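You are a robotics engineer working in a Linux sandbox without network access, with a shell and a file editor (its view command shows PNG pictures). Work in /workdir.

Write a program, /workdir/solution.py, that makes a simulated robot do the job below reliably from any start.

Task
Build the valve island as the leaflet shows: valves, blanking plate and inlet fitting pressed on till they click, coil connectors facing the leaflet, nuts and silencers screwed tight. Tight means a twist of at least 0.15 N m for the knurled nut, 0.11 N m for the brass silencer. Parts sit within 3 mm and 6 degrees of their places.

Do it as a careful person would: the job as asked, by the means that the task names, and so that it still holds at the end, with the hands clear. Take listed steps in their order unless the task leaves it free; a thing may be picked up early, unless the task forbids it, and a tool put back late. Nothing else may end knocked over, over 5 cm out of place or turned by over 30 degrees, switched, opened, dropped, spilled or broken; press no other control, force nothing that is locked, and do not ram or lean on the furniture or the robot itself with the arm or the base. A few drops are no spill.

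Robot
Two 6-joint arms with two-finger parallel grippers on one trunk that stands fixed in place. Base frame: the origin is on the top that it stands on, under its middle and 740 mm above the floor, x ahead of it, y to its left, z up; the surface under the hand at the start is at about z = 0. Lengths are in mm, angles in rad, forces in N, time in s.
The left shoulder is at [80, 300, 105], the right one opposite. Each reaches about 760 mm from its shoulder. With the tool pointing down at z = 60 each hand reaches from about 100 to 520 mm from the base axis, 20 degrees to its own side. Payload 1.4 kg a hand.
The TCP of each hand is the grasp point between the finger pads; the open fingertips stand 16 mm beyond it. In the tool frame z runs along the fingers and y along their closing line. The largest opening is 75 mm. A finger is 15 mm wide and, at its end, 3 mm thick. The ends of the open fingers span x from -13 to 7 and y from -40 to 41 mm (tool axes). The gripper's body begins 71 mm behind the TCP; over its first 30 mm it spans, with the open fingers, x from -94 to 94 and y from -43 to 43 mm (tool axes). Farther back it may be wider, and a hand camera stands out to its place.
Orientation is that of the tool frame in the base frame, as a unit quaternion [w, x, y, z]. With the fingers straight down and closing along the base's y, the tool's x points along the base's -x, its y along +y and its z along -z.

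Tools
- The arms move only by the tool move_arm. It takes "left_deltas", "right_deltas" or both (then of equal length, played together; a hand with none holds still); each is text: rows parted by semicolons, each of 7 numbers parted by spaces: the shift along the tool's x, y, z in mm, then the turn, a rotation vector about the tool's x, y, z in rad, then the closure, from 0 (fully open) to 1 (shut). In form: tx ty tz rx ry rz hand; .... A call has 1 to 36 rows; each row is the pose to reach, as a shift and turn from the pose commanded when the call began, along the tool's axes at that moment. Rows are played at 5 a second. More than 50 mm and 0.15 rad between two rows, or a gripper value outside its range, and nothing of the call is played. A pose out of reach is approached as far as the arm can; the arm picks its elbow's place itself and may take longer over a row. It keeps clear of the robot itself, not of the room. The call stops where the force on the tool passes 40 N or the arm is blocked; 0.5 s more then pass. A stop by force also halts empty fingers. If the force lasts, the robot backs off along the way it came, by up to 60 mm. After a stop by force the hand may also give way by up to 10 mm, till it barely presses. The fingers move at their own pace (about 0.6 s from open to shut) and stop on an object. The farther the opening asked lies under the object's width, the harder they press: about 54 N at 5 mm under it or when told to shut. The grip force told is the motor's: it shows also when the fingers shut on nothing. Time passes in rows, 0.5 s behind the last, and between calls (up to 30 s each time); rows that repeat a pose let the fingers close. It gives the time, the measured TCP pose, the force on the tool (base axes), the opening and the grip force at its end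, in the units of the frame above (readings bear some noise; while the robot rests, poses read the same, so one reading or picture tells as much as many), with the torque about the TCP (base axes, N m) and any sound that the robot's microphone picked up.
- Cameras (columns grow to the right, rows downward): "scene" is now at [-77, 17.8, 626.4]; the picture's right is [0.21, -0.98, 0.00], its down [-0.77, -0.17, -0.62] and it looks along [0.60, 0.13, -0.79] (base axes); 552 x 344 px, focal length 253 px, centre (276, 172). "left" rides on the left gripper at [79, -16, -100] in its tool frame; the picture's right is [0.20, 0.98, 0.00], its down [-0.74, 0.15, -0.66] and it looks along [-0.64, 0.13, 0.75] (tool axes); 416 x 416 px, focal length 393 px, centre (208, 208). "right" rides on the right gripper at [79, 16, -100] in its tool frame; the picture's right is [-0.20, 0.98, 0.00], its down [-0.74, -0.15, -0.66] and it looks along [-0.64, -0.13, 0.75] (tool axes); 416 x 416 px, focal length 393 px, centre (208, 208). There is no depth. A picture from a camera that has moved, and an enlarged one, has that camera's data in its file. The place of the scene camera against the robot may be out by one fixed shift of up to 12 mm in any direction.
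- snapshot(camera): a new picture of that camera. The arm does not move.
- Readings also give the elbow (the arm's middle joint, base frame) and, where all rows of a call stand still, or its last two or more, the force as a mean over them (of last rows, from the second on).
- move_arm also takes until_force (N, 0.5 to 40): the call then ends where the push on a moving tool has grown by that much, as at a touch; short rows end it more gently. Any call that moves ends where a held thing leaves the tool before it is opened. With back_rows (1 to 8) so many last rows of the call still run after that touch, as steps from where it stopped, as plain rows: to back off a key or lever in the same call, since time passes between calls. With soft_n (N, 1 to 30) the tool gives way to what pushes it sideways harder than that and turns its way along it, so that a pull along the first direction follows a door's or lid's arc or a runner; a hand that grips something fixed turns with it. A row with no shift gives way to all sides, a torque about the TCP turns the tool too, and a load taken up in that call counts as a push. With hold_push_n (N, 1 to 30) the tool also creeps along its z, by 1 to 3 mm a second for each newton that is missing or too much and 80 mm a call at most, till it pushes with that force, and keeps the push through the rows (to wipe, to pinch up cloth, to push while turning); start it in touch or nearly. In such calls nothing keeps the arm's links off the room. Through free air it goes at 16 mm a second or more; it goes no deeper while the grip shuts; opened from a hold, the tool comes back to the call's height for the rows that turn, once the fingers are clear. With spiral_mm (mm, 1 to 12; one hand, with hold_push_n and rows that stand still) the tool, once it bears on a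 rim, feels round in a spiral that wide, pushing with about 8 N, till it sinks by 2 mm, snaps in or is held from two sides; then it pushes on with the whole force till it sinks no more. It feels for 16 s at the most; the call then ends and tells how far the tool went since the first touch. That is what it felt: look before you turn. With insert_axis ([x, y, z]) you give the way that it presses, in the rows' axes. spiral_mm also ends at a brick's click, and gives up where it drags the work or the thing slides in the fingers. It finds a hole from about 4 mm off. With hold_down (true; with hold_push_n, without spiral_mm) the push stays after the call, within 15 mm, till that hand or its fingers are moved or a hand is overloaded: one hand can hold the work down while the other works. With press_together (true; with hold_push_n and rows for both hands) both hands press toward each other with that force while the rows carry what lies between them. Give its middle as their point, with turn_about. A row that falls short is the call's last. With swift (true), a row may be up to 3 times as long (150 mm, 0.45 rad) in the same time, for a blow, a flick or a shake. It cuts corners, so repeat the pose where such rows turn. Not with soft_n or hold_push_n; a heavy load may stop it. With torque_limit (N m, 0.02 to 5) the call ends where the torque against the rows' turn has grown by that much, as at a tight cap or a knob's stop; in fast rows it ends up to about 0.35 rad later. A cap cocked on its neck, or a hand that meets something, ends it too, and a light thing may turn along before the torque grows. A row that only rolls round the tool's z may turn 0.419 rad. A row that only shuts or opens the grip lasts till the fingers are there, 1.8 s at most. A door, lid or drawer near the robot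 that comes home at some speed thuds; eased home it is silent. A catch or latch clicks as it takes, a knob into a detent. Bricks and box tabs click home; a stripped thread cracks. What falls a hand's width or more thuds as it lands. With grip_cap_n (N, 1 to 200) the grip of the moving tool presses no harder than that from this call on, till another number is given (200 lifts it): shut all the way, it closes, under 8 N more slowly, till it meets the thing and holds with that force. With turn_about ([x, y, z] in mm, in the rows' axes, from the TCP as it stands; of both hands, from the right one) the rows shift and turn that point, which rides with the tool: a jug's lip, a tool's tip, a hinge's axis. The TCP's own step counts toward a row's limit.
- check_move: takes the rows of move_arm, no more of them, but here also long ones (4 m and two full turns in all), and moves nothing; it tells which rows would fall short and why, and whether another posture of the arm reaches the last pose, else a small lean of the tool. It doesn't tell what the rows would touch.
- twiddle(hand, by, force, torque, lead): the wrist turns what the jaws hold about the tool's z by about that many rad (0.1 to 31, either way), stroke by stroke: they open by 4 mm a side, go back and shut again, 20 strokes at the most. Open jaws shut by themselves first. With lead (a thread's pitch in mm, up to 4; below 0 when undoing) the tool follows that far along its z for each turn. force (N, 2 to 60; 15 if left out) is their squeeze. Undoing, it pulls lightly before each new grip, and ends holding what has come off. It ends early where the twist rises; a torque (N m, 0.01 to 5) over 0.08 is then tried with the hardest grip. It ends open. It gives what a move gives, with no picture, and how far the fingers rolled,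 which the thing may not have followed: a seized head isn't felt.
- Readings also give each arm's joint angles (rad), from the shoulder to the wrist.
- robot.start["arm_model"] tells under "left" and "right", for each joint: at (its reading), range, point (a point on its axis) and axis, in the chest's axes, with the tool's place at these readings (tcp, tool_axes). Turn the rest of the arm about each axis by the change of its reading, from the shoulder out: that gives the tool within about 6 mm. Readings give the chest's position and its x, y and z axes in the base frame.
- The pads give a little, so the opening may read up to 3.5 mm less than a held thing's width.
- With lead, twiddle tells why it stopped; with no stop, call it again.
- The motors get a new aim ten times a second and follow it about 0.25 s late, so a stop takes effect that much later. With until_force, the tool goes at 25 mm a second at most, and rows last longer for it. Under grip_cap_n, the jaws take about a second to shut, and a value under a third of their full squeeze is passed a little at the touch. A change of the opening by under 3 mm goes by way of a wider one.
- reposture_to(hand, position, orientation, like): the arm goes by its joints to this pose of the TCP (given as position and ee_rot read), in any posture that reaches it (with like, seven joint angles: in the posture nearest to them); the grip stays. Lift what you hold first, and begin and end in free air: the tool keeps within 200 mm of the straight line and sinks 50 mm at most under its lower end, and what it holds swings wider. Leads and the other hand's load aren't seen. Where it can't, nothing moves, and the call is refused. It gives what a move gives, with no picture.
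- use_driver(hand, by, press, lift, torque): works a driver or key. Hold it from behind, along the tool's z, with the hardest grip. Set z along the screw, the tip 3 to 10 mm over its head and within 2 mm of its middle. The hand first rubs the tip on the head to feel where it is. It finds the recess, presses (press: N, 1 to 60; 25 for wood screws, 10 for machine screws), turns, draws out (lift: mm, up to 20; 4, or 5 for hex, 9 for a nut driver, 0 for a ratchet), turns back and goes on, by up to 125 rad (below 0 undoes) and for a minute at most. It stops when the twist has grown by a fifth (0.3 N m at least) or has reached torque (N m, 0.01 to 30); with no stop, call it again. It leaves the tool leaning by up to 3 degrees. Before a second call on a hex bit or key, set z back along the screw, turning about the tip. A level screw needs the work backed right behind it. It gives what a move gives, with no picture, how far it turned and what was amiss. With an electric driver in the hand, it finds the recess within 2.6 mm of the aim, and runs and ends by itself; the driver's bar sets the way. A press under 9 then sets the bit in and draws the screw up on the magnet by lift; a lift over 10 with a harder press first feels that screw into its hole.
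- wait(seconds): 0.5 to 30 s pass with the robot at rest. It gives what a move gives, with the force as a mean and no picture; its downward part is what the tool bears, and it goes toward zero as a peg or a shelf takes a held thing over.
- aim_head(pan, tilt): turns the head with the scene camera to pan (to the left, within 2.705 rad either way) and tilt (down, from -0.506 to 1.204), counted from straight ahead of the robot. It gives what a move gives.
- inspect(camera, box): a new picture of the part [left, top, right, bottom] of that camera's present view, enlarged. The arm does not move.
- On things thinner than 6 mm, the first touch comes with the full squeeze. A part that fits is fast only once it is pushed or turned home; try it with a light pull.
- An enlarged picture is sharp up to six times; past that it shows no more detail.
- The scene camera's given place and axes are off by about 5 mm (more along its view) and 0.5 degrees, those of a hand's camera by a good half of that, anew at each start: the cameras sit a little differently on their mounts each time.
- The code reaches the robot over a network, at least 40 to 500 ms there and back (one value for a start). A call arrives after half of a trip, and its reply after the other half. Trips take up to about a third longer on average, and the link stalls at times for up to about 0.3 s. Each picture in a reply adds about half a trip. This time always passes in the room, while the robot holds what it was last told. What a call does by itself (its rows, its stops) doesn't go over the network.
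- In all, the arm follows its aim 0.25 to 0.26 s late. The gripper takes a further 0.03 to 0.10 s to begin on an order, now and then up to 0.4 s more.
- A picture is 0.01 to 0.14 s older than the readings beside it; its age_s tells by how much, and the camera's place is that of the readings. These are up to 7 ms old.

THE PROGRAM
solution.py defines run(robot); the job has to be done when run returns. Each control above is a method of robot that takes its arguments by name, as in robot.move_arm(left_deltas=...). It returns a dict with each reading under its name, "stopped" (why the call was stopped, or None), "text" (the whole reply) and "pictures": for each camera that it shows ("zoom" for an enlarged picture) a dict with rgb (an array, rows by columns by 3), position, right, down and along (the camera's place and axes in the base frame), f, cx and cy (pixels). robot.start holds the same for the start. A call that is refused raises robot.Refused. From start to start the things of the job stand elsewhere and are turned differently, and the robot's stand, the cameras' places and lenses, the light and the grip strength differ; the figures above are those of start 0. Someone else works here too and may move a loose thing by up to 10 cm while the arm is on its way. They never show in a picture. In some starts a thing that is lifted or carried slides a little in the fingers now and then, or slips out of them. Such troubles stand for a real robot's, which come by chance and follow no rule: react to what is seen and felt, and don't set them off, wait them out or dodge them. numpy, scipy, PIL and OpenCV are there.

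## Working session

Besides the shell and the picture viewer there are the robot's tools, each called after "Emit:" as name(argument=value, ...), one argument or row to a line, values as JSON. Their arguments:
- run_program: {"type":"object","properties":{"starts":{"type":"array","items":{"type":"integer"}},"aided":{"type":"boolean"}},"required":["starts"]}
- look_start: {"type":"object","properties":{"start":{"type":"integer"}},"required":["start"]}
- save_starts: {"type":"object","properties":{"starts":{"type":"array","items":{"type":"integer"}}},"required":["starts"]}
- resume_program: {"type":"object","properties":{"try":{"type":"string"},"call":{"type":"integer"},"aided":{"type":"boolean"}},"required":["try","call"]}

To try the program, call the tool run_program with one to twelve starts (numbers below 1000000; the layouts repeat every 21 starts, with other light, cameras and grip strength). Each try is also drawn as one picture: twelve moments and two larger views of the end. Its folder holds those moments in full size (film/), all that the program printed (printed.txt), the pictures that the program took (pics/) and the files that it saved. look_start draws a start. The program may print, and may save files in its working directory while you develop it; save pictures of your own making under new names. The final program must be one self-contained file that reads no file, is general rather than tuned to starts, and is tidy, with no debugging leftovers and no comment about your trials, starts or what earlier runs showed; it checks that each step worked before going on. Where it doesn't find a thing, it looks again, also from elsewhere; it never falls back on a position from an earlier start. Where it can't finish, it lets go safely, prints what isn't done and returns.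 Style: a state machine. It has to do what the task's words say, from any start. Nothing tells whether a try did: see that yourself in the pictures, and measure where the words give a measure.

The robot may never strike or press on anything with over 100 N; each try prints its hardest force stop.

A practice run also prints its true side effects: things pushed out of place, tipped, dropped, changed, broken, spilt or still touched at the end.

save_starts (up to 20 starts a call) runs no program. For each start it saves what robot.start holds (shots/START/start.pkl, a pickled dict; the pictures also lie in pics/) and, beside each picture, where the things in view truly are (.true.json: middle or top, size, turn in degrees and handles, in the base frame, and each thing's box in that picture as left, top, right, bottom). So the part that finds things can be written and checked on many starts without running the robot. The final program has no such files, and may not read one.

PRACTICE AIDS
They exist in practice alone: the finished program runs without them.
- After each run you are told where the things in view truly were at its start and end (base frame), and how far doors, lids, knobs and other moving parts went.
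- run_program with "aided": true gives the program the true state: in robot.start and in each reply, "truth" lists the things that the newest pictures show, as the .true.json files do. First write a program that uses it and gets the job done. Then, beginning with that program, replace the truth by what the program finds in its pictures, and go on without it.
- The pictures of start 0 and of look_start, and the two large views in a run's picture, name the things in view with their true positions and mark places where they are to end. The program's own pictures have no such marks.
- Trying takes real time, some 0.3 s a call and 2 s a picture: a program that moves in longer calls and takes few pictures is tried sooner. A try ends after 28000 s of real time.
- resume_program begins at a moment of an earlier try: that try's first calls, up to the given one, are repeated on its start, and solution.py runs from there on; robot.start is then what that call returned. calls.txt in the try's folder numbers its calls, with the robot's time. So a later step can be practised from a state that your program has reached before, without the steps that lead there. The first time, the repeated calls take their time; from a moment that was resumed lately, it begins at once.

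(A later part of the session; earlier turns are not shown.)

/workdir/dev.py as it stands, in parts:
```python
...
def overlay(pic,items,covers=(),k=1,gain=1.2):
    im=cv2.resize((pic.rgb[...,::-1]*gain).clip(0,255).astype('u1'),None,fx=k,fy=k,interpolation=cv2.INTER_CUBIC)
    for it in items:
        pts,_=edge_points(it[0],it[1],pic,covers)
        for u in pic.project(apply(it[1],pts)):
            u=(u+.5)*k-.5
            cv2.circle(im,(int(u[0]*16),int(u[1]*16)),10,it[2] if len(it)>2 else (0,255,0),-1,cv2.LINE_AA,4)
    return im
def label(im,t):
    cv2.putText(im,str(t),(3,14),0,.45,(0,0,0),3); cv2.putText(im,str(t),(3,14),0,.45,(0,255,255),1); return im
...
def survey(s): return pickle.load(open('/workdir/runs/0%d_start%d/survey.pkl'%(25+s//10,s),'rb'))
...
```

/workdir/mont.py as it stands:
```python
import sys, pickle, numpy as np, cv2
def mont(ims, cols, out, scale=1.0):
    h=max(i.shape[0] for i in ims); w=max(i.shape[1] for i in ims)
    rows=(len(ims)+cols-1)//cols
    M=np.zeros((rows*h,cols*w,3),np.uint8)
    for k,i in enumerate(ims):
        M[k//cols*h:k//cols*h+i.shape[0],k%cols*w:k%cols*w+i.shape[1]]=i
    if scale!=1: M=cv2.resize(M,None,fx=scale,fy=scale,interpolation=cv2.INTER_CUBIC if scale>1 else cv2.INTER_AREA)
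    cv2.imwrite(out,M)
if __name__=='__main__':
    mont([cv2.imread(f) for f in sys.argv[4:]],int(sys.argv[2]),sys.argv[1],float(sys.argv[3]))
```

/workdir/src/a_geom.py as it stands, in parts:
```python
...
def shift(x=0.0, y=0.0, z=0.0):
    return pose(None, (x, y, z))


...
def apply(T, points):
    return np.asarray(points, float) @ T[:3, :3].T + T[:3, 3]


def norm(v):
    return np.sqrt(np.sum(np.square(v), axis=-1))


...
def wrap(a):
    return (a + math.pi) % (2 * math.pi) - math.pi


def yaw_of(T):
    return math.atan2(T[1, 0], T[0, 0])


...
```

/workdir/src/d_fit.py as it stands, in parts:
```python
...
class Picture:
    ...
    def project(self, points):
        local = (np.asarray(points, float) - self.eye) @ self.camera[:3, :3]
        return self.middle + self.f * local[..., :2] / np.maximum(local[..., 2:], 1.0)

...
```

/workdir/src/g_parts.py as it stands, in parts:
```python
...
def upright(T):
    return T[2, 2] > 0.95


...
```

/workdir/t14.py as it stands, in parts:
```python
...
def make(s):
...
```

```bash
cd /workdir; cat src/h_world.py src/i_plan.py; cat t14.py dev.py
```

```text
# ----------------------------------------------------------------------------------------------------------
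# What is known of the workplace
# ----------------------------------------------------------------------------------------------------------

# How high over its place a part first meets the pins, the hole or the stem; and the pitch of those that are screwed.
MEETS_AT = {"silencer": 9.0, "fitting": 13.0, "coil": 38.0, "nut": 10.0}
PITCH = {"silencer": 1.67, "nut": 1.25}
CELL = 10.0
CELLS_X, CELLS_Y = np.arange(-700, 701, CELL), np.arange(-400, 401, CELL)


class Slot:
    """A place on the island, in the manifold's frame, and the leaflet's step in which it is filled."""

    def __init__(self, step, kind, x, y, z, under=None):
        self.step, self.kind, self.shape, self.seat, self.under = step, kind, SHAPES[kind], shift(x, y, z), under
        self.meets_at = MEETS_AT.get(kind, 7.2)
        self.clicks = kind not in PITCH and kind != "coil"
        self.filled = self.done = False
        self.troubles = 0

    def __str__(self):
        name = self.kind + " valve" * (self.kind in VALVE_COLOURS)
        return f"{name} on the {self.under}" if self.under else name


def island_slots(order):
    slots = [Slot(2, "silencer", x, 0, DECK - 9) for x in EXHAUSTS] + [Slot(3, "fitting", INLET, 0, DECK - 14)]
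    for x, kind in zip(STATIONS, order):
        slots.append(Slot(3 if kind == "plate" else 4, kind, x, 0, DECK))
        if kind != "plate":
            slots.append(Slot(5, "coil", x, STEM_Y - COIL_HOLE_Y, DECK + 28, slots[-1]))
            slots.append(Slot(6, "nut", x, STEM_Y, DECK + 56, slots[-1]))
    return sorted(slots, key=lambda s: s.step)


class World:
    """Things are (shape, pose, how far in mm the pose may be off)."""

    def __init__(self, arms):
        self.arms, self.M = arms, None
        self.fixtures, self.slots, self.loose = [(POLE, pose(), 12)], [], []
        self.bare = np.zeros((len(CELLS_Y), len(CELLS_X)), bool)

    def fixed_things(self, but=()):
        things = self.fixtures + [(s.shape, self.M @ s.seat, 4) for s in self.slots if s.filled and s not in but]
        for arm in self.arms:
            if arm not in but:
                things += [(shape, T, 10) for shape, T in [(FOOT, shift(*arm.foot)), *arm.body(arm.q, arm.width)]]
        return things

    def obstacles(self, *but):
        """All things but these arms, parts and slots."""
        return self.fixed_things(but) + [(p.shape, p.T, 3) for p in self.loose if p not in but]

    def island(self):
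        """The manifold with the parts on it that can sit in one way only, and the other parts on it."""
        exact = [s for s in self.slots if s.done and s.clicks and s.kind not in ROUND]
        solids = [solid.moved(s.seat) for s in exact for solid in s.shape.solids]
        marks = [(apply(s.seat, ring), colour) for s in exact for ring, colour in s.shape.marks]
        others = [(s.shape, self.M @ s.seat, 1.5) for s in self.slots if s.filled and s not in exact]
        return Shape(MANIFOLD.solids + solids, MANIFOLD.marks + marks), others

    def left_over(self, kind):
        return COUNTS[kind] - sum(s.filled and s.kind == kind for s in self.slots)

    def missing(self):
        """The kinds of which fewer loose parts are known than there must be."""
        return [k for k in SHAPES if sum(p.kind == k and p.quality > CERTAIN for p in self.loose) < self.left_over(k)]

    def notice(self, evidence, centre, radius):
        """Takes in what a picture shows of the table within a radius of the centre, and gives the parts there."""
        pixels = plane_pixels(evidence.picture, self.M, CELLS_X, CELLS_Y)
        self.bare |= evidence.picture.shows(pixels) & (sample(evidence.table * ~evidence.covered, pixels) > 0.7)
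        self.loose = [p for p in self.loose
                      if norm((p.middle - centre)[:2]) > radius - 15 or not evidence.denies(p.shape, p.T)]
        found = find_parts(evidence, [kind for kind in SHAPES if self.left_over(kind)], centre, radius)
        for part in found:
            rivals = [p for p in self.loose if p.overlaps(part)]
            if all(part.merit > p.merit * (0.3 if p.kind == part.kind else 1) for p in rivals):
                self.loose = [p for p in self.loose if p not in rivals] + [part]
        return found

    def forget_surplus(self):
        ranked = sorted(self.loose, key=lambda p: -p.quality)
        self.loose = [p for kind in SHAPES for p in [p for p in ranked if p.kind == kind][:self.left_over(kind)]]

    def free_spots(self, part):
        """A few places on the bare table where this part could be set down, within easy reach of one arm or both."""
        free = cv2.morphologyEx(np.uint8(self.bare), cv2.MORPH_CLOSE, disc(2))
        for shape, T, _ in self.obstacles(part, *self.arms) + [(FOOT, shift(*arm.foot), 0) for arm in self.arms]:
            fill(free, (apply(inv(self.M) @ T, shape.corners)[:, :2] - [CELLS_X[0], CELLS_Y[0]]) / CELL, 0)
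        room = CELL * cv2.distanceTransform(np.pad(free, 1), cv2.DIST_L2, 5)[1:-1, 1:-1].ravel()
        points = apply(self.M, np.dstack(np.meshgrid(CELLS_X, CELLS_Y, 0)).reshape(-1, 3))
        near, far = (norm(points - arm.foot) for arm in self.arms)
        worth = 3 * np.minimum(room, part.shape.radius + 45) - 0.1 * norm(points - part.middle)
        worth[room < part.shape.radius + 12] = -np.inf
        spots = []
        for strain in (np.abs(near - 300), np.maximum(near, far), np.abs(near - 420), np.abs(near - 340)):
            best = np.argmax(worth - 0.6 * strain)
            if np.isfinite(worth[best]):
                spots.append(points[best])
                worth[norm(points - points[best]) < 60] = -np.inf
        return spots


# ----------------------------------------------------------------------------------------------------------
# Planning: ways for an arm, and the grips that bring a part to its place
# ----------------------------------------------------------------------------------------------------------

PAD, TIP = np.array([-2.0, 0.0, 8.0]), np.array([1.0, 0.0, 16.0])
SELF_MARGIN, TRAVEL_MARGIN = 10.0, 15.0
FOLDED = np.array([0.0, -14.0, 110.0, 82.0, 0.0, 0.0]) * DEG

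# Where the pads may take a part: the axis that they close along, the point between them, the width, and a penalty.
VALVE_HOLDS = [(0, (0, -4, 16), 26, 0), (0, (0, -20, 22), 26, 1.5), (0, (0, 20, 19), 26, 2), (1, (0, 0, 17), 70, 8),
               (2, (0, -16, 17), 34, 1)]
HOLDS = {
    "plate": [(0, (0, 0, 12.5), 26, 0), (0, (0, -20, 12.5), 26, 2), (0, (0, 20, 12.5), 26, 2), (0, (0, 0, 8), 26, 1),
              (0, (0, 0, 4), 26, 1), (1, (0, 0, 12.5), 70, 8), (1, (0, 0, 4), 70, 8), (2, (0, 0, 8), 16, 1)],
    "coil": [(0, (0, -6, 14), 24, 0), (0, (0, -6, 21), 24, 1), (1, (0, 0, 14), 44, 3), (2, (0, -8, 14), 28, 1)],
    "nut": [(0, (0, 0, 12), 22, 0), (0, (0, 0, 8), 22, 1), (0, (0, 0, 5), 22, 2)],
    "silencer": [(0, (0, 0, 27), 16, 0), (0, (0, 0, 35), 16, 1.5)],
    "fitting": [(0, (0, 0, 28), 17.5, 0), (0, (0, 0, 34), 17.5, 1.5)],
    **{colour: VALVE_HOLDS for colour in VALVE_COLOURS},
}


def clearance(arm, q, obstacles, opening=None, most=TRAVEL_MARGIN):
    """How far the arm and its load keep off the obstacles and off the arm itself; bulky links count 3 mm less."""
    body = arm.body(q, arm.width if opening is None else opening)
    front = body[:1] + ([(arm.load.shape, body[0][1] @ arm.load.T)] if arm.load and opening is None else [])
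    own = gap(front + body[1:3], [(FOOT, shift(*arm.foot)), body[5]], SELF_MARGIN)
    if own < SELF_MARGIN:
        return own - SELF_MARGIN
    return min(gap(front, obstacles, most), gap(body[1:], obstacles, most + 3) - 3, lowest(body[1:]) - 3)


def height(arm, q):
    """Of the lowest point of the hand and its load."""
    hand = arm.body(q, arm.width)[:3]
    return lowest(hand + ([(arm.load.shape, hand[0][1] @ arm.load.T)] if arm.load else []))


def plan_route(arm, goal, obstacles):
    """Joint postures that take the arm to the goal: up by the shoulder, across, if need be folded, and down."""
    def lifted(q, level):
        while height(arm, q) < level and q[1] > -45 * DEG:
            q = q - np.eye(6)[1] * DEG
        return q

    def least_clearance(route, enough):
        least = TRAVEL_MARGIN
        for a, b in zip([start] + route, route):
            for q in np.linspace(a, b, int(np.abs(b - a) @ [600, 600, 400, 250, 180, 130] / 35) + 2)[1:]:
                least = min(least, clearance(arm, q, obstacles), height(arm, q))
                if least < enough:
                    return least
        return least

    start, routes = arm.q, []
    for level in (85, 135, 190):
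        routes.append([lifted(start, level), lifted(goal, level), goal])
    for route, roll in itertools.product(routes[:2], (0, -90 * DEG, 90 * DEG)):
        routes.append([route[0], *(np.r_[q[0], FOLDED[1:5], roll] for q in (start, goal)), *route[1:]])
    if norm(offset(arm.true_pose(goal), arm.tool)[:2]) < 60:
        routes.insert(0, [goal])
    wanted = min(clearance(arm, q, obstacles) for q in (start, goal)) - 2
    for enough in (wanted, min(wanted - 2, 6)):
        for route in routes:
            if least_clearance(route, enough) >= enough:
                return route
    raise Trouble(f"no clear way for the {arm.side} arm")


def plan_view(arm, target, distance, roll, obstacles):
    """A posture from which the hand's camera looks down on the target past the fingers, as steeply as it can."""
    azimuth = math.atan2(*(target - arm.foot)[1::-1])
    sight = unit(arm.mount[:3, 2] - 0.2 * arm.mount[:3, 1])
    poses, costs = [], []
    for tilt, sway, twist, stretch in itertools.product(range(0, 66, 5), (0, -20, 20), (0, -40, 40, -90, 90),
                                                        (1, 1.25, 1.6, 2)):
        R = rz(azimuth) @ ry(math.pi - tilt * DEG) @ rx(sway * DEG) @ rz(roll + twist * DEG)
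        poses.append(pose(R, target - R @ (arm.mount[:3, 3] + distance * stretch * sight)))
        costs.append(math.acos(-R[2] @ sight) / DEG + 40 * stretch + 0.6 * abs(sway) + 0.5 * abs(twist))
    postures, room = arm.postures(np.array(poses))
    for i in np.argsort(costs):
        q = postures[i]
        if room[i] > 3 * DEG and height(arm, q) > 85 and clearance(arm, q, obstacles, most=25) >= 25:
            return q
    return None


@functools.lru_cache(maxsize=None)
def grips(kind):
    """All ways to hold a part: the tool's poses in the part's frame, the widths and the penalties."""
    found = []
    for axis, point, width, penalty in HOLDS[kind]:
        for side in (1,) if kind in ROUND else (1, -1):
            y, z = side * np.eye(3)[axis], np.eye(3)[axis - 1]
            for turn in np.arange(36) * 10 * DEG:
                tool = pose(np.c_[np.cross(y, z), y, z] @ ry(turn), point) @ shift(*-PAD)
                found.append((tool, width, penalty))
    return tuple(np.array(column) for column in zip(*found))


def off_the_table(tools):
    """Which of these poses of the tool keep the hand's camera, heel and fingertips above the table."""
    points, least = np.array([[90, 0, -115, 1], [-99, 0, -58, 1], [7, 0, 16, 1], [-4, 0, 16, 1]]), [19, 5, -1.5, -1.5]
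    return (tools[..., 2, :] @ points.T > least).all(-1)


def rate_grip(arm, tool, width, part, obstacles):
    """The best opening for fingers that come down round a (shape, pose), and the play that they then have."""
    q, high = arm.above(tool, (0, 40))
    if gap(arm.body(q, width)[1:3], [part], 4) < 4:
        return width, 0.0
    options = []
    for spare in (9, 6, 4, 2.5):
        opening = min(width + 2 * spare, FULL_OPENING)
        play = min((opening - width) / 2, clearance(arm, q, obstacles, opening, 9))
        if options and play <= options[-1][1] and opening < options[-1][0]:
            break
        options.append((opening, play))
    opening, play = options[-1]
    return opening, min(play, clearance(arm, high, obstacles, opening, 9))


class Move:
    """An arm takes a part that lies at `source` with the tool at `grip` in the part's frame, and brings it to `target`."""

    def __init__(self, arm, grip, width, source, target, final):
        self.arm, self.grip, self.width = arm, grip, width
        self.source, self.target, self.final = source, target, final


def plan_move(world, part, slot, shunned=()):
    """The first move of the cheapest series that brings a part to its slot, or just out of the way; or None.

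    Between two moves the part is set down, to be taken anew from another side or by the other arm.
    shunned: tool poses with which taking hold has failed.
    """
    tools, widths, penalties = grips(part.kind)
    stops = [part.T, world.M @ slot.seat if slot else part.T]
    for spot in world.free_spots(part):
        for rest in rest_poses(part.kind)[:1 if upright(part.T) else None] if slot or norm(spot - part.middle) > 90 else ():
            yaws = [0] if part.kind in ROUND and abs(rest[2, 2]) > 0.9 else np.arange(12) * 30 * DEG
            stops += [pose(rz(yaw), spot) @ rest for yaw in yaws]
    spins = np.array([pose(rz(a)) for a in np.arange(24 if part.kind in ROUND else 1) * 15 * DEG])
    hands = (np.array(stops)[:, None] @ spins)[:, :, None] @ tools

    # A stable part may be let go askew, where the hand would otherwise meet the table.
    askew = np.zeros(hands.shape[:3])
    for _ in range(0 if upright(part.T) or part.kind in ("silencer", "fitting") else 2):
        low = ~off_the_table(hands) & (np.arange(len(stops)) > 1)[:, None, None]
        askew += low
        for side in (-1, 1):
            chosen = low & (side * hands[..., 2, 0] > 0.4)
            hands[chosen] = shift(z=2) @ hands[chosen] @ pose(ry(-side * 10 * DEG), PAD) @ shift(*-PAD)

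    usable = (np.abs(hands[..., 2, 1]) < 0.09) & (hands[..., 2, 2] < -0.45) & off_the_table(hands)
    usable[1] &= slot is not None
    rise = np.zeros(hands.shape)
    rise[1, ..., 2, 3] = slot.meets_at + 8 if slot else 0
    costs = np.full((len(world.arms), *usable.shape), np.inf)
    for arm, cost in zip(world.arms, costs):
        room = np.minimum(arm.postures(hands[usable])[1], arm.postures((hands + rise)[usable])[1]) / DEG
        cost[usable] = np.where(room > 2.5, np.clip(7 - room, 0, None) ** 2 / 8, np.inf)
        if slot and slot.kind in PITCH:
            cost[1] = np.max([np.roll(cost[1], k, 0) for k in range(8)], 0) + np.minimum(np.roll(cost[1], 11, 0), 0.5)
        cost += 4 * hands[..., 2, 0] ** 2 + penalties + 2 * askew + 2 * (arm is not world.arms[0])
        cost += np.clip(4 - (hands[..., 2, :] @ [*TIP, 1]), 0, None)

    # Nearness to other things is dear to reckon, so it is added only for the grips of the series that looks best.
    rated = set()
    for _ in range(300):
        series = cheapest_series(np.where(askew > 0, np.inf, costs), costs, slot is not None)
        if series is None:
            return None
        if rated.issuperset(series):
            (a, _, _, g), (_, stop, _, _) = series[:2]
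            source, target = (hands[index[1:]] @ inv(tools[g]) for index in series[:2])
            return Move(world.arms[a], tools[g], widths[g], source, target, stop == 1)
        for index in set(series) - rated:
            arm, hand, g = world.arms[index[0]], hands[index[1:]], index[3]
            obstacles = world.obstacles(part, arm, world.arms[0])
            play = rate_grip(arm, hand, widths[g], (part.shape, hand @ inv(tools[g])), obstacles)[1]
            costs[index] += max(0.0, 7 - play) ** 2 / 3 if play > 1.2 else np.inf
            costs[index] += 6 * sum(norm(offset(hand, T) * [1, 1, 1, 50, 50, 50]) < 15 for T in shunned)
            rated.add(index)
    return None


def cheapest_series(taking, leaving, to_slot):
    """Indices (arm, stop, spin, grip), by turns of taking and leaving the part, from stop 0 to stop 1 or to any other."""
    take, leave = taking.min(2), leaving.min(2)
    to_go = [np.full(take.shape[1], np.inf)]
    to_go[0][slice(1, 2) if to_slot else slice(2, None)] = 0
    for _ in range(4):
        holding = (leave + to_go[-1][:, None]).min(1, keepdims=True)
        to_go.append(8 + (take + holding).min((0, 2)))
    moves = int(np.argmin([cost[0] for cost in to_go]))
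    if not np.isfinite(to_go[moves][0]):
        return None
    series, stop = [], 0
    for rest in to_go[moves - 1::-1]:
        onward = leave + rest[:, None]
        a, g = np.unravel_index((take[:, stop] + onward.min(1)).argmin(), take[:, stop].shape)
        series.append((a, stop, taking[a, stop, :, g].argmin(), g))
        stop = onward[a, :, g].argmin()
        series.append((a, stop, leaving[a, stop, :, g].argmin(), g))
    return series
from dev import *
LL=pickle.load(open('tmp/LL.pkl','rb'))
def make(s):
    D=survey(s); M=D['M']; dz=shift(z=-M[2,3]); M=dz@M
    for p in [D['man']]+[p for _,p in D['tiles']]: p.camera=dz@p.camera
    class r: start=pickle.load(open('shots/%d/start.pkl'%s,'rb'))
    arms=[Arm(r,h) for h in('left','right')]
    for A,q in zip(arms,D['q']): A.told=A.commanded=A.tool_pose(q)
    W=World(sorted(arms,key=lambda a:norm(a.foot-M[:3,3]))); W.M=M=pose(rz(yaw_of(M)),M[:3,3]); L=LL[s]
    W.fixtures+=[(MANIFOLD,M,4),(MANIFOLD_EXTRAS,M,4),(RACK,M@shift(-97,122),4),(EASEL,pose(rz(yaw_of(L)),L[:3,3]*[1,1,0]),8)]
    W.slots=island_slots(('blue','red','plate','green','yellow'))
    fn='tmp/W%d.pkl'%s
    if os.path.exists(fn): W.loose,W.bare=pickle.load(open(fn,'rb'))
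    else:
        tab=table_colour(D['man'],M)
        for (x,y),p in D['tiles']:
            c=apply(M,[x,y,0]); W.notice(Evidence(p,tab,c,W.fixed_things()),c,145); p._tones=None
        W.forget_surplus(); pickle.dump((W.loose,W.bare),open(fn,'wb'))
    return W
if __name__=='__main__':
  for s in map(int,sys.argv[1:]):
    W=make(s); out=[]; t0=time.time(); print(s,'missing',W.missing(),end=' ')
    for slot in W.slots:
        ps=sorted([p for p in W.loose if p.kind==slot.kind],key=lambda p:norm(p.middle-W.M[:3,3]))
        if not ps: continue
        p=ps[0]; txt=p.kind[:3]+':'
        for i in range(5):
            m=plan_move(W,p,slot)
            if m is None: txt+='NONE(%d)'%norm(p.middle-W.arms[0].foot); break
            T=m.source@m.grip; pl=rate_grip(m.arm,T,m.width,(p.shape,m.source),W.obstacles(p,m.arm,W.arms[0]))[1]
            txt+='%s%d%s%s'%('m' if m.arm is W.arms[0] else 'O',round(-math.asin(T[2,0])/DEG),'w' if m.width>40 else '','(%.0f)'%pl if pl<4 else '')
            if m.final: break
            p.T=m.target
        out.append(txt); W.loose.remove(p); slot.filled=slot.done=True
    print('%.0fs'%(time.time()-t0),' '.join(out),flush=True)
import os; os.environ['OPENBLAS_NUM_THREADS']='1'
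import glob, pickle, time, sys
for _f in sorted(glob.glob('/workdir/src/*.py')): exec(compile(open(_f).read(),_f,'exec'))
np.set_printoptions(precision=2,suppress=True,linewidth=200)
from mont import mont
def overlay(pic,items,covers=(),k=1,gain=1.2):
    im=cv2.resize((pic.rgb[...,::-1]*gain).clip(0,255).astype('u1'),None,fx=k,fy=k,interpolation=cv2.INTER_CUBIC)
    for it in items:
        pts,_=edge_points(it[0],it[1],pic,covers)
        for u in pic.project(apply(it[1],pts)):
            u=(u+.5)*k-.5
            cv2.circle(im,(int(u[0]*16),int(u[1]*16)),10,it[2] if len(it)>2 else (0,255,0),-1,cv2.LINE_AA,4)
    return im
def label(im,t):
    cv2.putText(im,str(t),(3,14),0,.45,(0,0,0),3); cv2.putText(im,str(t),(3,14),0,.45,(0,255,255),1); return im
def d6(d): return np.r_[d[:3],d[3:]/DEG]
def survey(s): return pickle.load(open('/workdir/runs/0%d_start%d/survey.pkl'%(25+s//10,s),'rb'))
def kind_of(name):
    for k in ('fitting','silencer','nut','coil','plate','blue','red','green','yellow','leaflet'):
        if k in name: return k
```

```bash
cd /workdir; cat probe.py; cat solution.py; cat t13.py; cat e13; cat lg; sed -n 1,60p lib.py
```

```text
from dev import *
from lib import log, extra
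class Spy:
    """logs every call"""
    def __init__(s,robot): s._r=robot; s.n=0; s.truth={}
    def __getattr__(s,k):
        f=getattr(s._r,k)
        if k in('start','Refused'): return f
        def g(**kw):
            s.n+=1
            r=f(**kw); s.last=r
            if k not in('snapshot','inspect'):
                h=kw.get('hand') or ('right' if 'right_deltas' in kw else 'left')
                log('   #%d'%s.n,k,{a:b for a,b in kw.items() if not a.endswith('deltas') and a not in('position','orientation','hand')},'t',r.get('time_s'),'F',r.get(h+'_ft_force'),'M',r.get(h+'_moment'),'w',r.get(h+'_gripper_width'),r.get(h+'_grasp_force'),extra(r)[:400])
            return r
        return g
def down(yaw,tilt=0): return rz(yaw)@ry(math.pi-tilt)
N=[0]
def show(name,pic,items,covers=()):
    N[0]+=1; cv2.imwrite('o%03d_%s.png'%(N[0],name),label(overlay(pic,items,covers),name))
def search(shape,T,p,c,span,turns,covers=(),grain=1.5):
    best=None
    for a in turns:
        T1=pose(rz(a*DEG),c-rz(a*DEG)@c)@T
        sc,sl=slide_scores(shape,T1,p,span,grain,covers); j=np.unravel_index(sc.argmax(),sc.shape)
        if best is None or sc.max()>best[0]: best=(sc.max(),swing(T1,p,c,sl[j]))
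    return best
def view_pose(A,target,dist,tilt,roll,swing_=0):
    az=math.atan2(*(target-A.foot)[1::-1])
    R=rz(az)@ry(math.pi-tilt)@rx(swing_)@rz(roll)
    spot=A.mount[:3,3]+dist*unit(A.mount[:3,2]-.2*A.mount[:3,1])
    return A.solve(pose(R,target-R@spot))
def sight(A,M,first=False):
    p=A.picture(); c=p.on_level(p.middle-[0,80],DECK); cov=A.covers(2)
    s,T=search(MANIFOLD,M,p,c,40 if first else 20,(-6,-3,0,3,6),cov)
    f=fit_edges(MANIFOLD,T,[p],[30,30,30,.1,.1,.1],cov,reach=6,rounds=7)
    tool=M@inv(f.T)@A.tool
    r=tool[:3,3]-M[:3,3]; B=np.eye(6); B[:3,3:]=-np.cross(np.eye(3),r)
    log('sight %.2f %.2f'%(s,f.support),d6(offset(tool,A.tool))); show('man',p,[(MANIFOLD,f.T)],cov)
    if f.support>.65: A.learn(tool,B@f.spread@B.T)
    log('   err',A.errors[:6]/DEG,A.errors[6:9],A.errors[9:]/DEG)
def setup(robot,side='left'):
    robot=Spy(robot); A=Arm(robot,side); A.anchor()
    M=pose(rz(-135*DEG),(417.2,219.2,0)); first=True
    for x,dist,tilt,roll in ((120,230,5,0),(-120,220,15,0),(60,200,20,-60)):
        A.play([view_pose(A,apply(M,[x,0,DECK]),dist,tilt*DEG,roll*DEG)])
        if first: log('fingers',A.find_fingers(),A.mount[:3,3])
        sight(A,M,first); first=False
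    return robot,A,M
def truth(robot,name,near,side='left'):
    r=robot.snapshot(camera=side); ts=[t for t in r['truth'] if name in t['name']]
    if ts: t=min(ts,key=lambda t:norm(np.array(t['centre'])-near)); log('TRUTH',t['centre'],t['yaw'],t['tilt'],t['foot_top_z'],'vs',near)
def keep(A,*more): pickle.dump(({k:v for k,v in A.__dict__.items() if k!='robot'},more),open('state.pkl','wb')); pickle.dump(REC,open('rec.pkl','wb')); log('KEEP at',A.robot.n)
def resume(robot,d):
    robot=Spy(robot); A=Arm.__new__(Arm); s,more=pickle.load(open('/workdir/runs/%s/state.pkl'%d,'rb')); A.__dict__.update(s); A.robot=robot
    return robot,A,*more
def goto(A,T,z=110):
    """up, over, down"""
    path=[]
    for U in (A.tool,T):
        U=U.copy(); U[2,3]=max(U[2,3],z); az=math.atan2(*(U[:3,3]-A.foot)[1::-1])
        for t in range(0,60,3):
            q=A.solve(pose(rz(az)@ry(-t*DEG)@rz(-az)@U[:3,:3],U[:3,3]))
            if q is not None: break
        path.append(q)
    A.play(path)
def look_part(A,kind,T,span=10):
    S=SHAPES[kind]; cov=A.covers(1.5); c=apply(T,S.centre)
    p=A.picture(apply(T,S.corners),span+4)
    s,T1=search(S,T,p,c,span,(0,),cov,.8); T1=pose(T[:3,:3],T1[:3,3])
    f=fit_edges(S,T1,[p],[5,5,1,.006,.006,.1],cov,prior=T); show(kind,p,[(S,f.T)],cov)
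    log('look',kind,'%.2f %.2f'%(s,f.support),d6(offset(f.T,T))); return f.T
def pick(A,kind,T,grasp,opening,force=200):
    """grasp: tool pose in the part frame"""
    pre=shift(z=30)@T@grasp; A.opening=opening; goto(A,pre)
    A.follow([A.solve_leaning(pre)]); T=look_part(A,kind,T)
    A.follow(A.line(A.tool,shift(z=1)@T@grasp,6)); settle(A,T@grasp,[0,0,10],1,1.2,1.5*DEG); log('at grasp',d6(offset(A.tool,T@grasp)))
    A.grip([0],force)
    G=inv(A.tool)@T
    A.follow([A.solve_leaning(shift(z=z)@A.tool,DEG) for z in (8,16,25)])
    return in_hand(A,kind,G)
REC=[]
def in_hand(A,kind,G,p=None):
    S=SHAPES[kind]; T=A.tool@G; cov=A.covers(1.)
    p=p or A.picture(apply(T,S.corners),5)
    T1=pose(T[:3,:3],search(S,T,p,apply(T,S.centre),7,(0,),cov,.5)[1][:3,3])
    f=fit_edges(S,T1,[p],[1.5,1.5,1.5,.015,.015,.015],cov,reach=1.2,rounds=5,prior=T); show('held',p,[(S,f.T)],cov)
    G2=inv(A.tool)@f.T; REC.append((kind,p,f.T,A.tool,A.width)); p._tones=None
    log('in hand %.2f'%f.support,d6(offset(G2,G)),'abs',d6(offset(G2,pose(down(math.pi/2).T))),'sd',d6(np.sqrt(np.diag(f.spread))),'w',A.width); return G2
def settle(A,T,pt,*a):
    n=A.robot.n; ok=A.settle(T,pt,*a); log('settle',ok,A.robot.n-n,d6(offset(A.tool@shift(*pt),T@shift(*pt))))
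def hover(A,M,kind,G,seat,h,others=()):
    S=SHAPES[kind]; goto(A,M@shift(z=h)@seat@inv(G),135); L=M
    A.follow([A.solve(L@shift(z=h+z)@seat@inv(G)) for z in (20,12,5)])
    for i in range(2):
        p=A.picture(apply(A.tool@G,S.corners),8)
        G=in_hand(A,kind,G,p); p=A.picture()
        cov=A.covers(1.5)+[(S,A.tool@G,1)]+[(s,L@t,1) for s,t in others]
        f=fit_edges(MANIFOLD,L,[p],[2,2,2,.005,.005,.005],cov,reach=5,prior=M,rounds=7); L=f.T; show('hover',p,[(MANIFOLD,L)]+[(s,L@t) for s,t in others],cov[:2])
        e=offset(inv(L)@A.tool@G,seat); log('hover %.2f'%f.support,'man',d6(offset(L,M)),'err',d6(e))
        settle(A,L@shift(z=h-i)@seat@inv(G),G[:3,3])
    return L,G
KP=np.array([80,80,80,40,10,10])*1000.
PR=[]
def push(A,q,force,point,n=3):
    """joints q plus the spring offset for a force at a tool point"""
    d=A.jacobian(q,point)[:3].T@force/KP
    ok=A.play(list(np.linspace(A.aim,q+d,n+1)[1:])+[q+d]*2); PR.append((A.q,A.aim,A.force,A.moment)); return ok
def present(A,G):
    robot=A.robot; q0=A.solve_leaning(shift(z=70)@A.tool); A.play([q0])
    q1=np.array([q0[0]/DEG,-20,105,40,0,0])*DEG; A.play([q1])
    for sw in (0,60):
        A.play([np.array([-75,-20,105,-15,sw,0])*DEG]); c=apply(A.tool@G,[0,0,10])
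        d=c-[-85,0,620]; robot.aim_head(pan=math.atan2(d[1],d[0]),tilt=math.atan2(-d[2],norm(d[:2])))
        p=Picture(robot.snapshot(camera='scene')['pictures']['scene'])
        p=Picture(robot.inspect(camera='scene',box=zoom_box(p,c,45))['pictures']['zoom']); N[0]+=1; cv2.imwrite('u%03d.png'%N[0],p.rgb[...,::-1])
    A.play([q1,q0])
def insert(A,M,kind,G,seat,h,forces,others=(),name=None):
    L,G=hover(A,M,kind,G,seat,h,others); A.heard=''
    e=np.eye(6)[1]; k=-1/A.jacobian(A.q,G[:3,3])[2,1]
    A.play([A.q+e*(DEG+k*z) for z in (2,4,6,8,10)]); log('dip',d6(offset(inv(L)@A.tool@G,seat)))
    if h>15 and offset(inv(L)@A.tool@G,seat)[2]<35: A.follow(A.line(A.tool,L@shift(z=-1)@seat@inv(G),3)); log('down',d6(offset(inv(L)@A.tool@G,seat)))
    for F in forces:
        if 'snap' in A.heard: break
        push(A,A.q,-F*UP,G[:3,3]); log('push',F,d6(offset(inv(L)@A.tool@G,seat)))
    push(A,A.q,0*UP,G[:3,3]); truth(A.robot,name or kind,(M@seat)[:3,3]); return L,G
def release(A):
    A.grip([A.width+12]); A.follow([A.solve_leaning(shift(z=z)@A.tool,DEG) for z in (8,16,25,40)])
def screw(A,c,G,tilt,half,name,drop,caps):
    az=math.atan2(*(c-A.foot)[1::-1]); z=(A.tool@G)[2,3]+16; grip=apply(G,[0,0,16])*[1,0,1]
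    def at(psi,z): return A.solve_leaning(pose(down(az+psi*DEG,tilt*DEG),(c[0],c[1],z))@shift(*-grip),0)
    psi=wrap(yaw_of(A.tool)+math.pi-az)/DEG; caps=list(caps); cap=caps.pop(0); zmin=z-drop
    for i in range(25):
        if i: A.grip([0,0],cap)
        z1=max(z-.5,zmin); n=int((psi+half)/7.5)+1
        A.follow([at(a,b) for a,b in zip(np.linspace(psi,-half,n+1)[1:],np.linspace(z,z1,n))],grip_cap_n=cap); z=z1
        log('stroke',i,cap,'Mz',A.moment[2],'F',A.force,'w',A.width,'pos',apply(A.tool,grip)-c); tight=A.moment[2]>.13; assert A.width>10
        A.grip([35]); psi=half
        A.follow([at(a,z) for a in np.linspace(-half,psi,10)[1:]])
        truth(A.robot,name,c)
        if tight:
            if not caps: break
            cap=caps.pop(0)
def tour(A,M,targets):
    out=[]
    for name,c,r in targets:
        c=apply(M,c)
        for tilt,roll,sw in ((10,0,0),(35,0,0),(20,-70,0),(20,70,0),(25,-110,10),(25,110,-10),(30,40,-10),(-15,0,0)):
            q=view_pose(A,c,190,tilt*DEG,roll*DEG,sw*DEG)
            if q is None: continue
            T=A.true_pose(q); T[2,3]=max(T[2,3],c[2]+55); q=A.solve(T)
            if q is None: continue
            goto(A,T,150); A.play([q]); out.append((name,A.picture(),A.picture(c,r*1.7),A.picture(c,r)))
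    pickle.dump(out,open('tour.pkl','wb'))

def press_top(A,L,spot,tilt,forces):
    A.opening=0; T=L@pose(down(90*DEG,tilt*DEG),spot)@shift(-1.5,0,-16)
    A.follow([A.solve_leaning(shift(z=z)@T,DEG) for z in (40,40,40,25,12,4)]); settle(A,shift(z=3)@T,[0,0,16],1,2,2*DEG)
    for F in forces:
        push(A,A.q,-F*UP,[1.5,0,16]); log('top',F,apply(inv(L)@A.tool,[1.5,0,16])-spot)
    push(A,A.q,0*UP,[0,0,16]); A.follow([A.solve_leaning(shift(z=z)@A.tool,DEG) for z in (8,16,25,45)])
import sys; sys.path.insert(0,'/workdir')
from probe import *
def run(robot):
    robot=Spy(robot); H=Head(robot); arms=[Arm(robot,s) for s in('left','right')]
    T=spot_manifold(H.whole)
    main=min(arms,key=lambda a:norm(a.foot-T[:3,3]))
    for A in arms:
        A.anchor()
        at=lambda az,r,z:A.solve(pose(down(az),A.foot+rz(az)@[r,0,z]))
        if A is main: ok=A.play([at(A.q[0],280,140),at(-A.sign*70*DEG,280,140)])
        else: ok=A.play([at(A.q[0],160,140)])
        log(A.side,ok,A.q/DEG)
    D={'T':T,'whole':H.snapshot(),'q':[a.q for a in arms]}; tr={}
    def note():
        for t in robot.last.get('truth',[]): tr[t['name'],tuple(t['centre'])]=t
    note()
    D['man']=p=H.picture(apply(T,MANIFOLD.corners),40)
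    M=max((fit_edges(MANIFOLD,T@pose(rz(a))@shift(-STATIONS[2]),[p],[20,20,1,.005,.005,.1],reach=12,rounds=7) for a in(0,math.pi)),key=lambda f:f.support).T
    p._tones=None; D['M']=M
    D['leaf']=H.picture(apply(M,box(-210,210,220,400,0,265).corners[[0,1,6,7]]),50); note()
    D['panel']=H.picture(apply(M,[150,260,70]),70)
    D['tiles']=[]
    for x in range(-600,601,200):
        for y in(-200,0,200):
            D['tiles'].append(((x,y),H.picture(apply(M,rectangle(x-100,x+100,y-100,y+100,20)),45))); note()
    D['truth']=list(tr.values())
    pickle.dump(D,open('survey.pkl','wb'))
from dev import *
TR=pickle.load(open('tmp/TR.pkl','rb')); LL=pickle.load(open('tmp/LL.pkl','rb'))
for s in map(int,sys.argv[1:]):
    D=survey(s); M=D['M']; dz=shift(z=-M[2,3]); M=dz@M; t0=time.time()
    for p in [D['man']]+[p for _,p in D['tiles']]: p.camera=dz@p.camera
    tab=table_colour(D['man'],M); L=LL[s]
    known=[(MANIFOLD,M,4),(MANIFOLD_EXTRAS,M,4),(RACK,M@shift(-97,122),4),(EASEL,pose(rz(yaw_of(L)),L[:3,3]*[1,1,0]),8),(POLE,pose(),12)]+[(FOOT,shift(60,y),12) for y in(-300,300)]
    class r: start=pickle.load(open('shots/%d/start.pkl'%s,'rb'))
    for side,q in zip(('left','right'),D['q']):
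        A=Arm(r,side); A.told=A.tool_pose(q); known+=[(a,b,10) for a,b in A.body(A.q,75)]
    found=[]
    for (x,y),p in D['tiles']:
        new=find_parts(p,tab,SHAPES,apply(M,[x,y,0]),145,known); p._tones=None
        for f in new: f.p=p
        found+=new
    keep=[]
    for f in sorted(found,key=lambda f:-f.score*f.quality):
        if not any(same_spot(f,o) for o in keep): keep.append(f)
    found=keep
    out=[]; left=list(TR[s]); qs=[]
    for i,f in enumerate(found):
        c=apply(f.T,SHAPES[f.kind].centre); m=[a for a in left if a[0]==f.kind and norm(c[:2]-a[2]['centre'][:2])<35]
        bad=None
        if not m: bad='FALSE' if f.quality>.12 else None
        else:
            left=[a for a in left if a is not m[0]]; t=m[0][2]; dy=0 if f.kind in ROUND else wrap(yaw_of(f.T)-t['yaw']*DEG)/DEG
            if upright(f.T)!=(t['tilt']<5): bad='REST'
            elif abs(dy)>6: bad='YAW%d'%dy
            elif f.quality<.2: bad='low'
        if bad: out.append('%s %s %.2f (%.2f %.2f %.2f)'%(bad,f.kind,f.quality,*f.dbg)); u=f.p.project(c); im=overlay(f.p,[(SHAPES[f.kind],f.T)],k=2,gain=1.4); cv2.imwrite('tmp/e%02d_%d.png'%(s,i),label(cv2.getRectSubPix(im,(200,200),tuple(u*2)),'%d %s'%(s,out[-1])))
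    for i,(k,_,t) in enumerate(left):
        p=min(D['tiles'],key=lambda a:norm(a[0]-apply(inv(M),t['centre'])[:2]))[1]
        cv2.imwrite('tmp/e%02d_m%d.png'%(s,i),label(cv2.getRectSubPix(overlay(p,[],k=2,gain=1.4),(200,200),tuple(p.project(t['centre'])*2)),'%d MISS %s'%(s,k)))
    print(s,'%.1fs'%(time.time()-t0),out,'missed',[a[0] for a in left],flush=True)
rm -f tmp/e[01]*.png; (python3 t13.py 0 1 2 3 4 5 6 7 8 9 > tmp/o1 2>&1 & python3 t13.py 10 11 12 13 14 15 16 17 18 19 > tmp/o2 2>&1; wait); cat tmp/o1 tmp/o2 | tr -d "'" | cut -c1-400; python3 mont.py tmp/a.png 9 1 $(ls tmp/e[01]*.png | head -54)
#!/bin/bash
d=$(ls -d /workdir/runs/*|tail -1); grep -v "^   #.*[0-9] $" $d/log.txt | tail -n +${1:-8} | sed 's/  */ /g; s/\(\.[0-9][0-9]\)[0-9]/\1/g; s/ vs .*//; s/ sd .*//' | cut -c1-130
import numpy as np, cv2, time, pickle, os
from scipy.spatial.transform import Rotation as Rot
np.set_printoptions(precision=3,suppress=True,linewidth=200)
def rx(a): c,s=np.cos(a),np.sin(a); return np.array([[1,0,0],[0,c,-s],[0,s,c]])
def ry(a): c,s=np.cos(a),np.sin(a); return np.array([[c,0,s],[0,1,0],[-s,0,c]])
def rz(a): c,s=np.cos(a),np.sin(a); return np.array([[c,-s,0],[s,c,0],[0,0,1]])
def pose(R=np.eye(3),p=(0,0,0)):
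    T=np.eye(4);T[:3,:3]=R;T[:3,3]=p;return T
def inv(T): return pose(T[:3,:3].T,-T[:3,:3].T@T[:3,3])
def rotvec(R): return Rot.from_matrix(R[:3,:3]).as_rotvec()
def rot(v): return Rot.from_rotvec(v).as_matrix()
SG={'left':-1,'right':1}
L1=264.;L2=np.hypot(245,60);B2=np.arctan2(60,245)
def fk(h,q):
    a,q2,q3,q4,s,r=q
    p=q2+q3+q4
    rad=20+L1*np.sin(q2)+L2*np.sin(q2+q3-B2)+74*np.sin(p)
    z=105+L1*np.cos(q2)+L2*np.cos(q2+q3-B2)+74*np.cos(p)
    R=rz(a)@ry(p)@rx(s)@rz(r)
    return pose(R,np.array([60+rad*np.cos(a),-300*SG[h]+rad*np.sin(a),z])+R@[44,0,166.3])
def ik(h,T):
    R=T[:3,:3]; W=T[:3,3]-R@[44,0,166.3]-[60,-300*SG[h],105]
    a=np.arctan2(W[1],W[0]); M=rz(-a)@R
    p=np.arctan2(M[0,2],M[2,2])%(2*np.pi); s=-np.arcsin(M[1,2]); r=np.arctan2(M[1,0],M[1,1])
    u=np.hypot(W[0],W[1])-20-74*np.sin(p); v=W[2]-74*np.cos(p)
    c=(u*u+v*v-L1*L1-L2*L2)/(2*L1*L2)
    if abs(c)>1: return None
    e=np.arccos(c); q2=np.arctan2(u,v)-np.arctan2(L2*np.sin(e),L1+L2*c)
    q=np.array([a,q2,e+B2,p-q2-e-B2,s,r])
    if abs(q[3])>1.536 or abs(r)>2.059 or q[2]>3.05: return None
    return q
def joints(h,r):
    j=r[h+'_joint angles'];g=SG[h]
    return np.array([g*j[0],j[1],j[3],j[4],g*(j[5]-np.pi/2),g*j[6]])
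def tool(h,r):
    w=r[h+'_ee_rot']; return pose(Rot.from_quat([w[1],w[2],w[3],w[0]]).as_matrix(),r[h+'_position'])
def cam(p):
    M=np.array([p['right'],p['down'],p['along']]).T
    u,_,v=np.linalg.svd(M); return pose(u@v,p['position'])
def down(yaw,tilt=0): return rz(yaw)@ry(np.pi-tilt)
class Arm:
    def __init__(s,robot,h):
        s.robot,s.h=robot,h; s.r=robot.start; s.cmd=tool(h,s.r); s.g=0
    def post(s,T):
        q=Rot.from_matrix(T[:3,:3]).as_quat()
        s.r=s.robot.reposture_to(hand=s.h,position=[float(x) for x in T[:3,3]],orientation=[float(q[i]) for i in (3,0,1,2)]); s.cmd=T.copy(); return s.r
    def text(s,Ts,gs=None):
        I=inv(s.cmd)
        return ';'.join(' '.join('%.5f'%x for x in [*(I@T)[:3,3],*rotvec(I@T),s.g if gs is None else gs[i]]) for i,T in enumerate(Ts))
    def play(s,Ts,gs=None,**kw):
        for i in range(0,len(Ts),36):
            s.r=s.robot.move_arm(**{s.h+'_deltas':s.text(Ts[i:i+36],gs)},**kw); s.cmd=Ts[i:i+36][-1].copy()
        return s.r
    def line(s,T,step=30,astep=.12,hold=0,**kw):
        D=inv(s.cmd)@T; v=rotvec(D)
        n=max(1,int(np.ceil(max(np.linalg.norm(D[:3,3])/step,np.linalg.norm(v)/astep))))
        return s.play([s.cmd@pose(rot(v*i/n),D[:3,3]*i/n) for i in range(1,n+1)]+[T]*hold,**kw)
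    def goj(s,T):
        a,b=ik(s.h,s.cmd),ik(s.h,T)
        assert b is not None
```

View /workdir/start0/pics/000_scene.png

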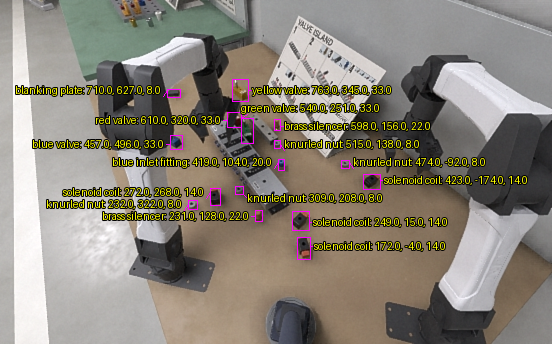

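```bash
cd /workdir; cat > t13.py <<'E'
from t14 import *
TR=pickle.load(open('tmp/TR.pkl','rb'))
for s in map(int,sys.argv[1:]):
    t0=time.time()
    if os.path.exists('tmp/W%d.pkl'%s): os.remove('tmp/W%d.pkl'%s)
    W=make(s); D=survey(s); M=W.M; dz=shift(z=-D['M'][2,3])
    for _,p in D['tiles']: p.camera=dz@p.camera
    tile=lambda c:min(D['tiles'],key=lambda a:norm(a[0]-apply(inv(M),c)[:2]))[1]
    out=[]; left=list(TR[s])
    for i,f in enumerate(W.loose):
        c=f.middle; m=[a for a in left if a[0]==f.kind and norm(c[:2]-a[2]['centre'][:2])<35]
        bad=None
        if not m: bad='FALSE'
        else:
            left=[a for a in left if a is not m[0]]; t=m[0][2]; dy=0 if f.kind in ROUND else wrap(yaw_of(f.T)-t['yaw']*DEG)/DEG
            if upright(f.T)!=(t['tilt']<5): bad='REST'
            elif abs(dy)>6: bad='YAW%d'%dy
            elif f.quality<.22: bad='low'
        if bad:
            p=tile(c); out.append('%s %s %.2f'%(bad,f.kind,f.quality)); u=p.project(c); im=overlay(p,[(SHAPES[f.kind],f.T)],k=2,gain=1.4); cv2.imwrite('tmp/e%02d_%d.png'%(s,i),label(cv2.getRectSubPix(im,(200,200),tuple(u*2)),'%d %s'%(s,out[-1])))
    for i,(k,_,t) in enumerate(left):
        p=tile(t['centre'])
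        cv2.imwrite('tmp/e%02d_m%d.png'%(s,i),label(cv2.getRectSubPix(overlay(p,[],k=2,gain=1.4),(200,200),tuple(p.project(t['centre'])*2)),'%d MISS %s'%(s,k)))
    print(s,'%.1fs'%(time.time()-t0),out,'missed',[a[0] for a in left],flush=True)
E
bash e13
```

```text
0 11.6s [] missed []
1 12.2s [] missed [nut]
2 10.4s [] missed [nut, nut]
3 11.7s [REST yellow 0.16] missed []
4 11.7s [] missed []
5 9.7s [] missed []
6 6.9s [] missed [blue, plate, green, nut]
7 12.2s [] missed []
8 12.4s [] missed []
9 11.0s [] missed []
10 11.1s [] missed []
11 11.1s [] missed []
12 10.3s [low fitting 0.22] missed []
13 11.2s [] missed []
14 11.6s [] missed []
15 12.6s [] missed []
16 10.9s [] missed [coil]
17 11.8s [] missed []
18 9.9s [low nut 0.21, low fitting 0.12] missed []
19 9.2s [REST nut 0.12] missed []
```

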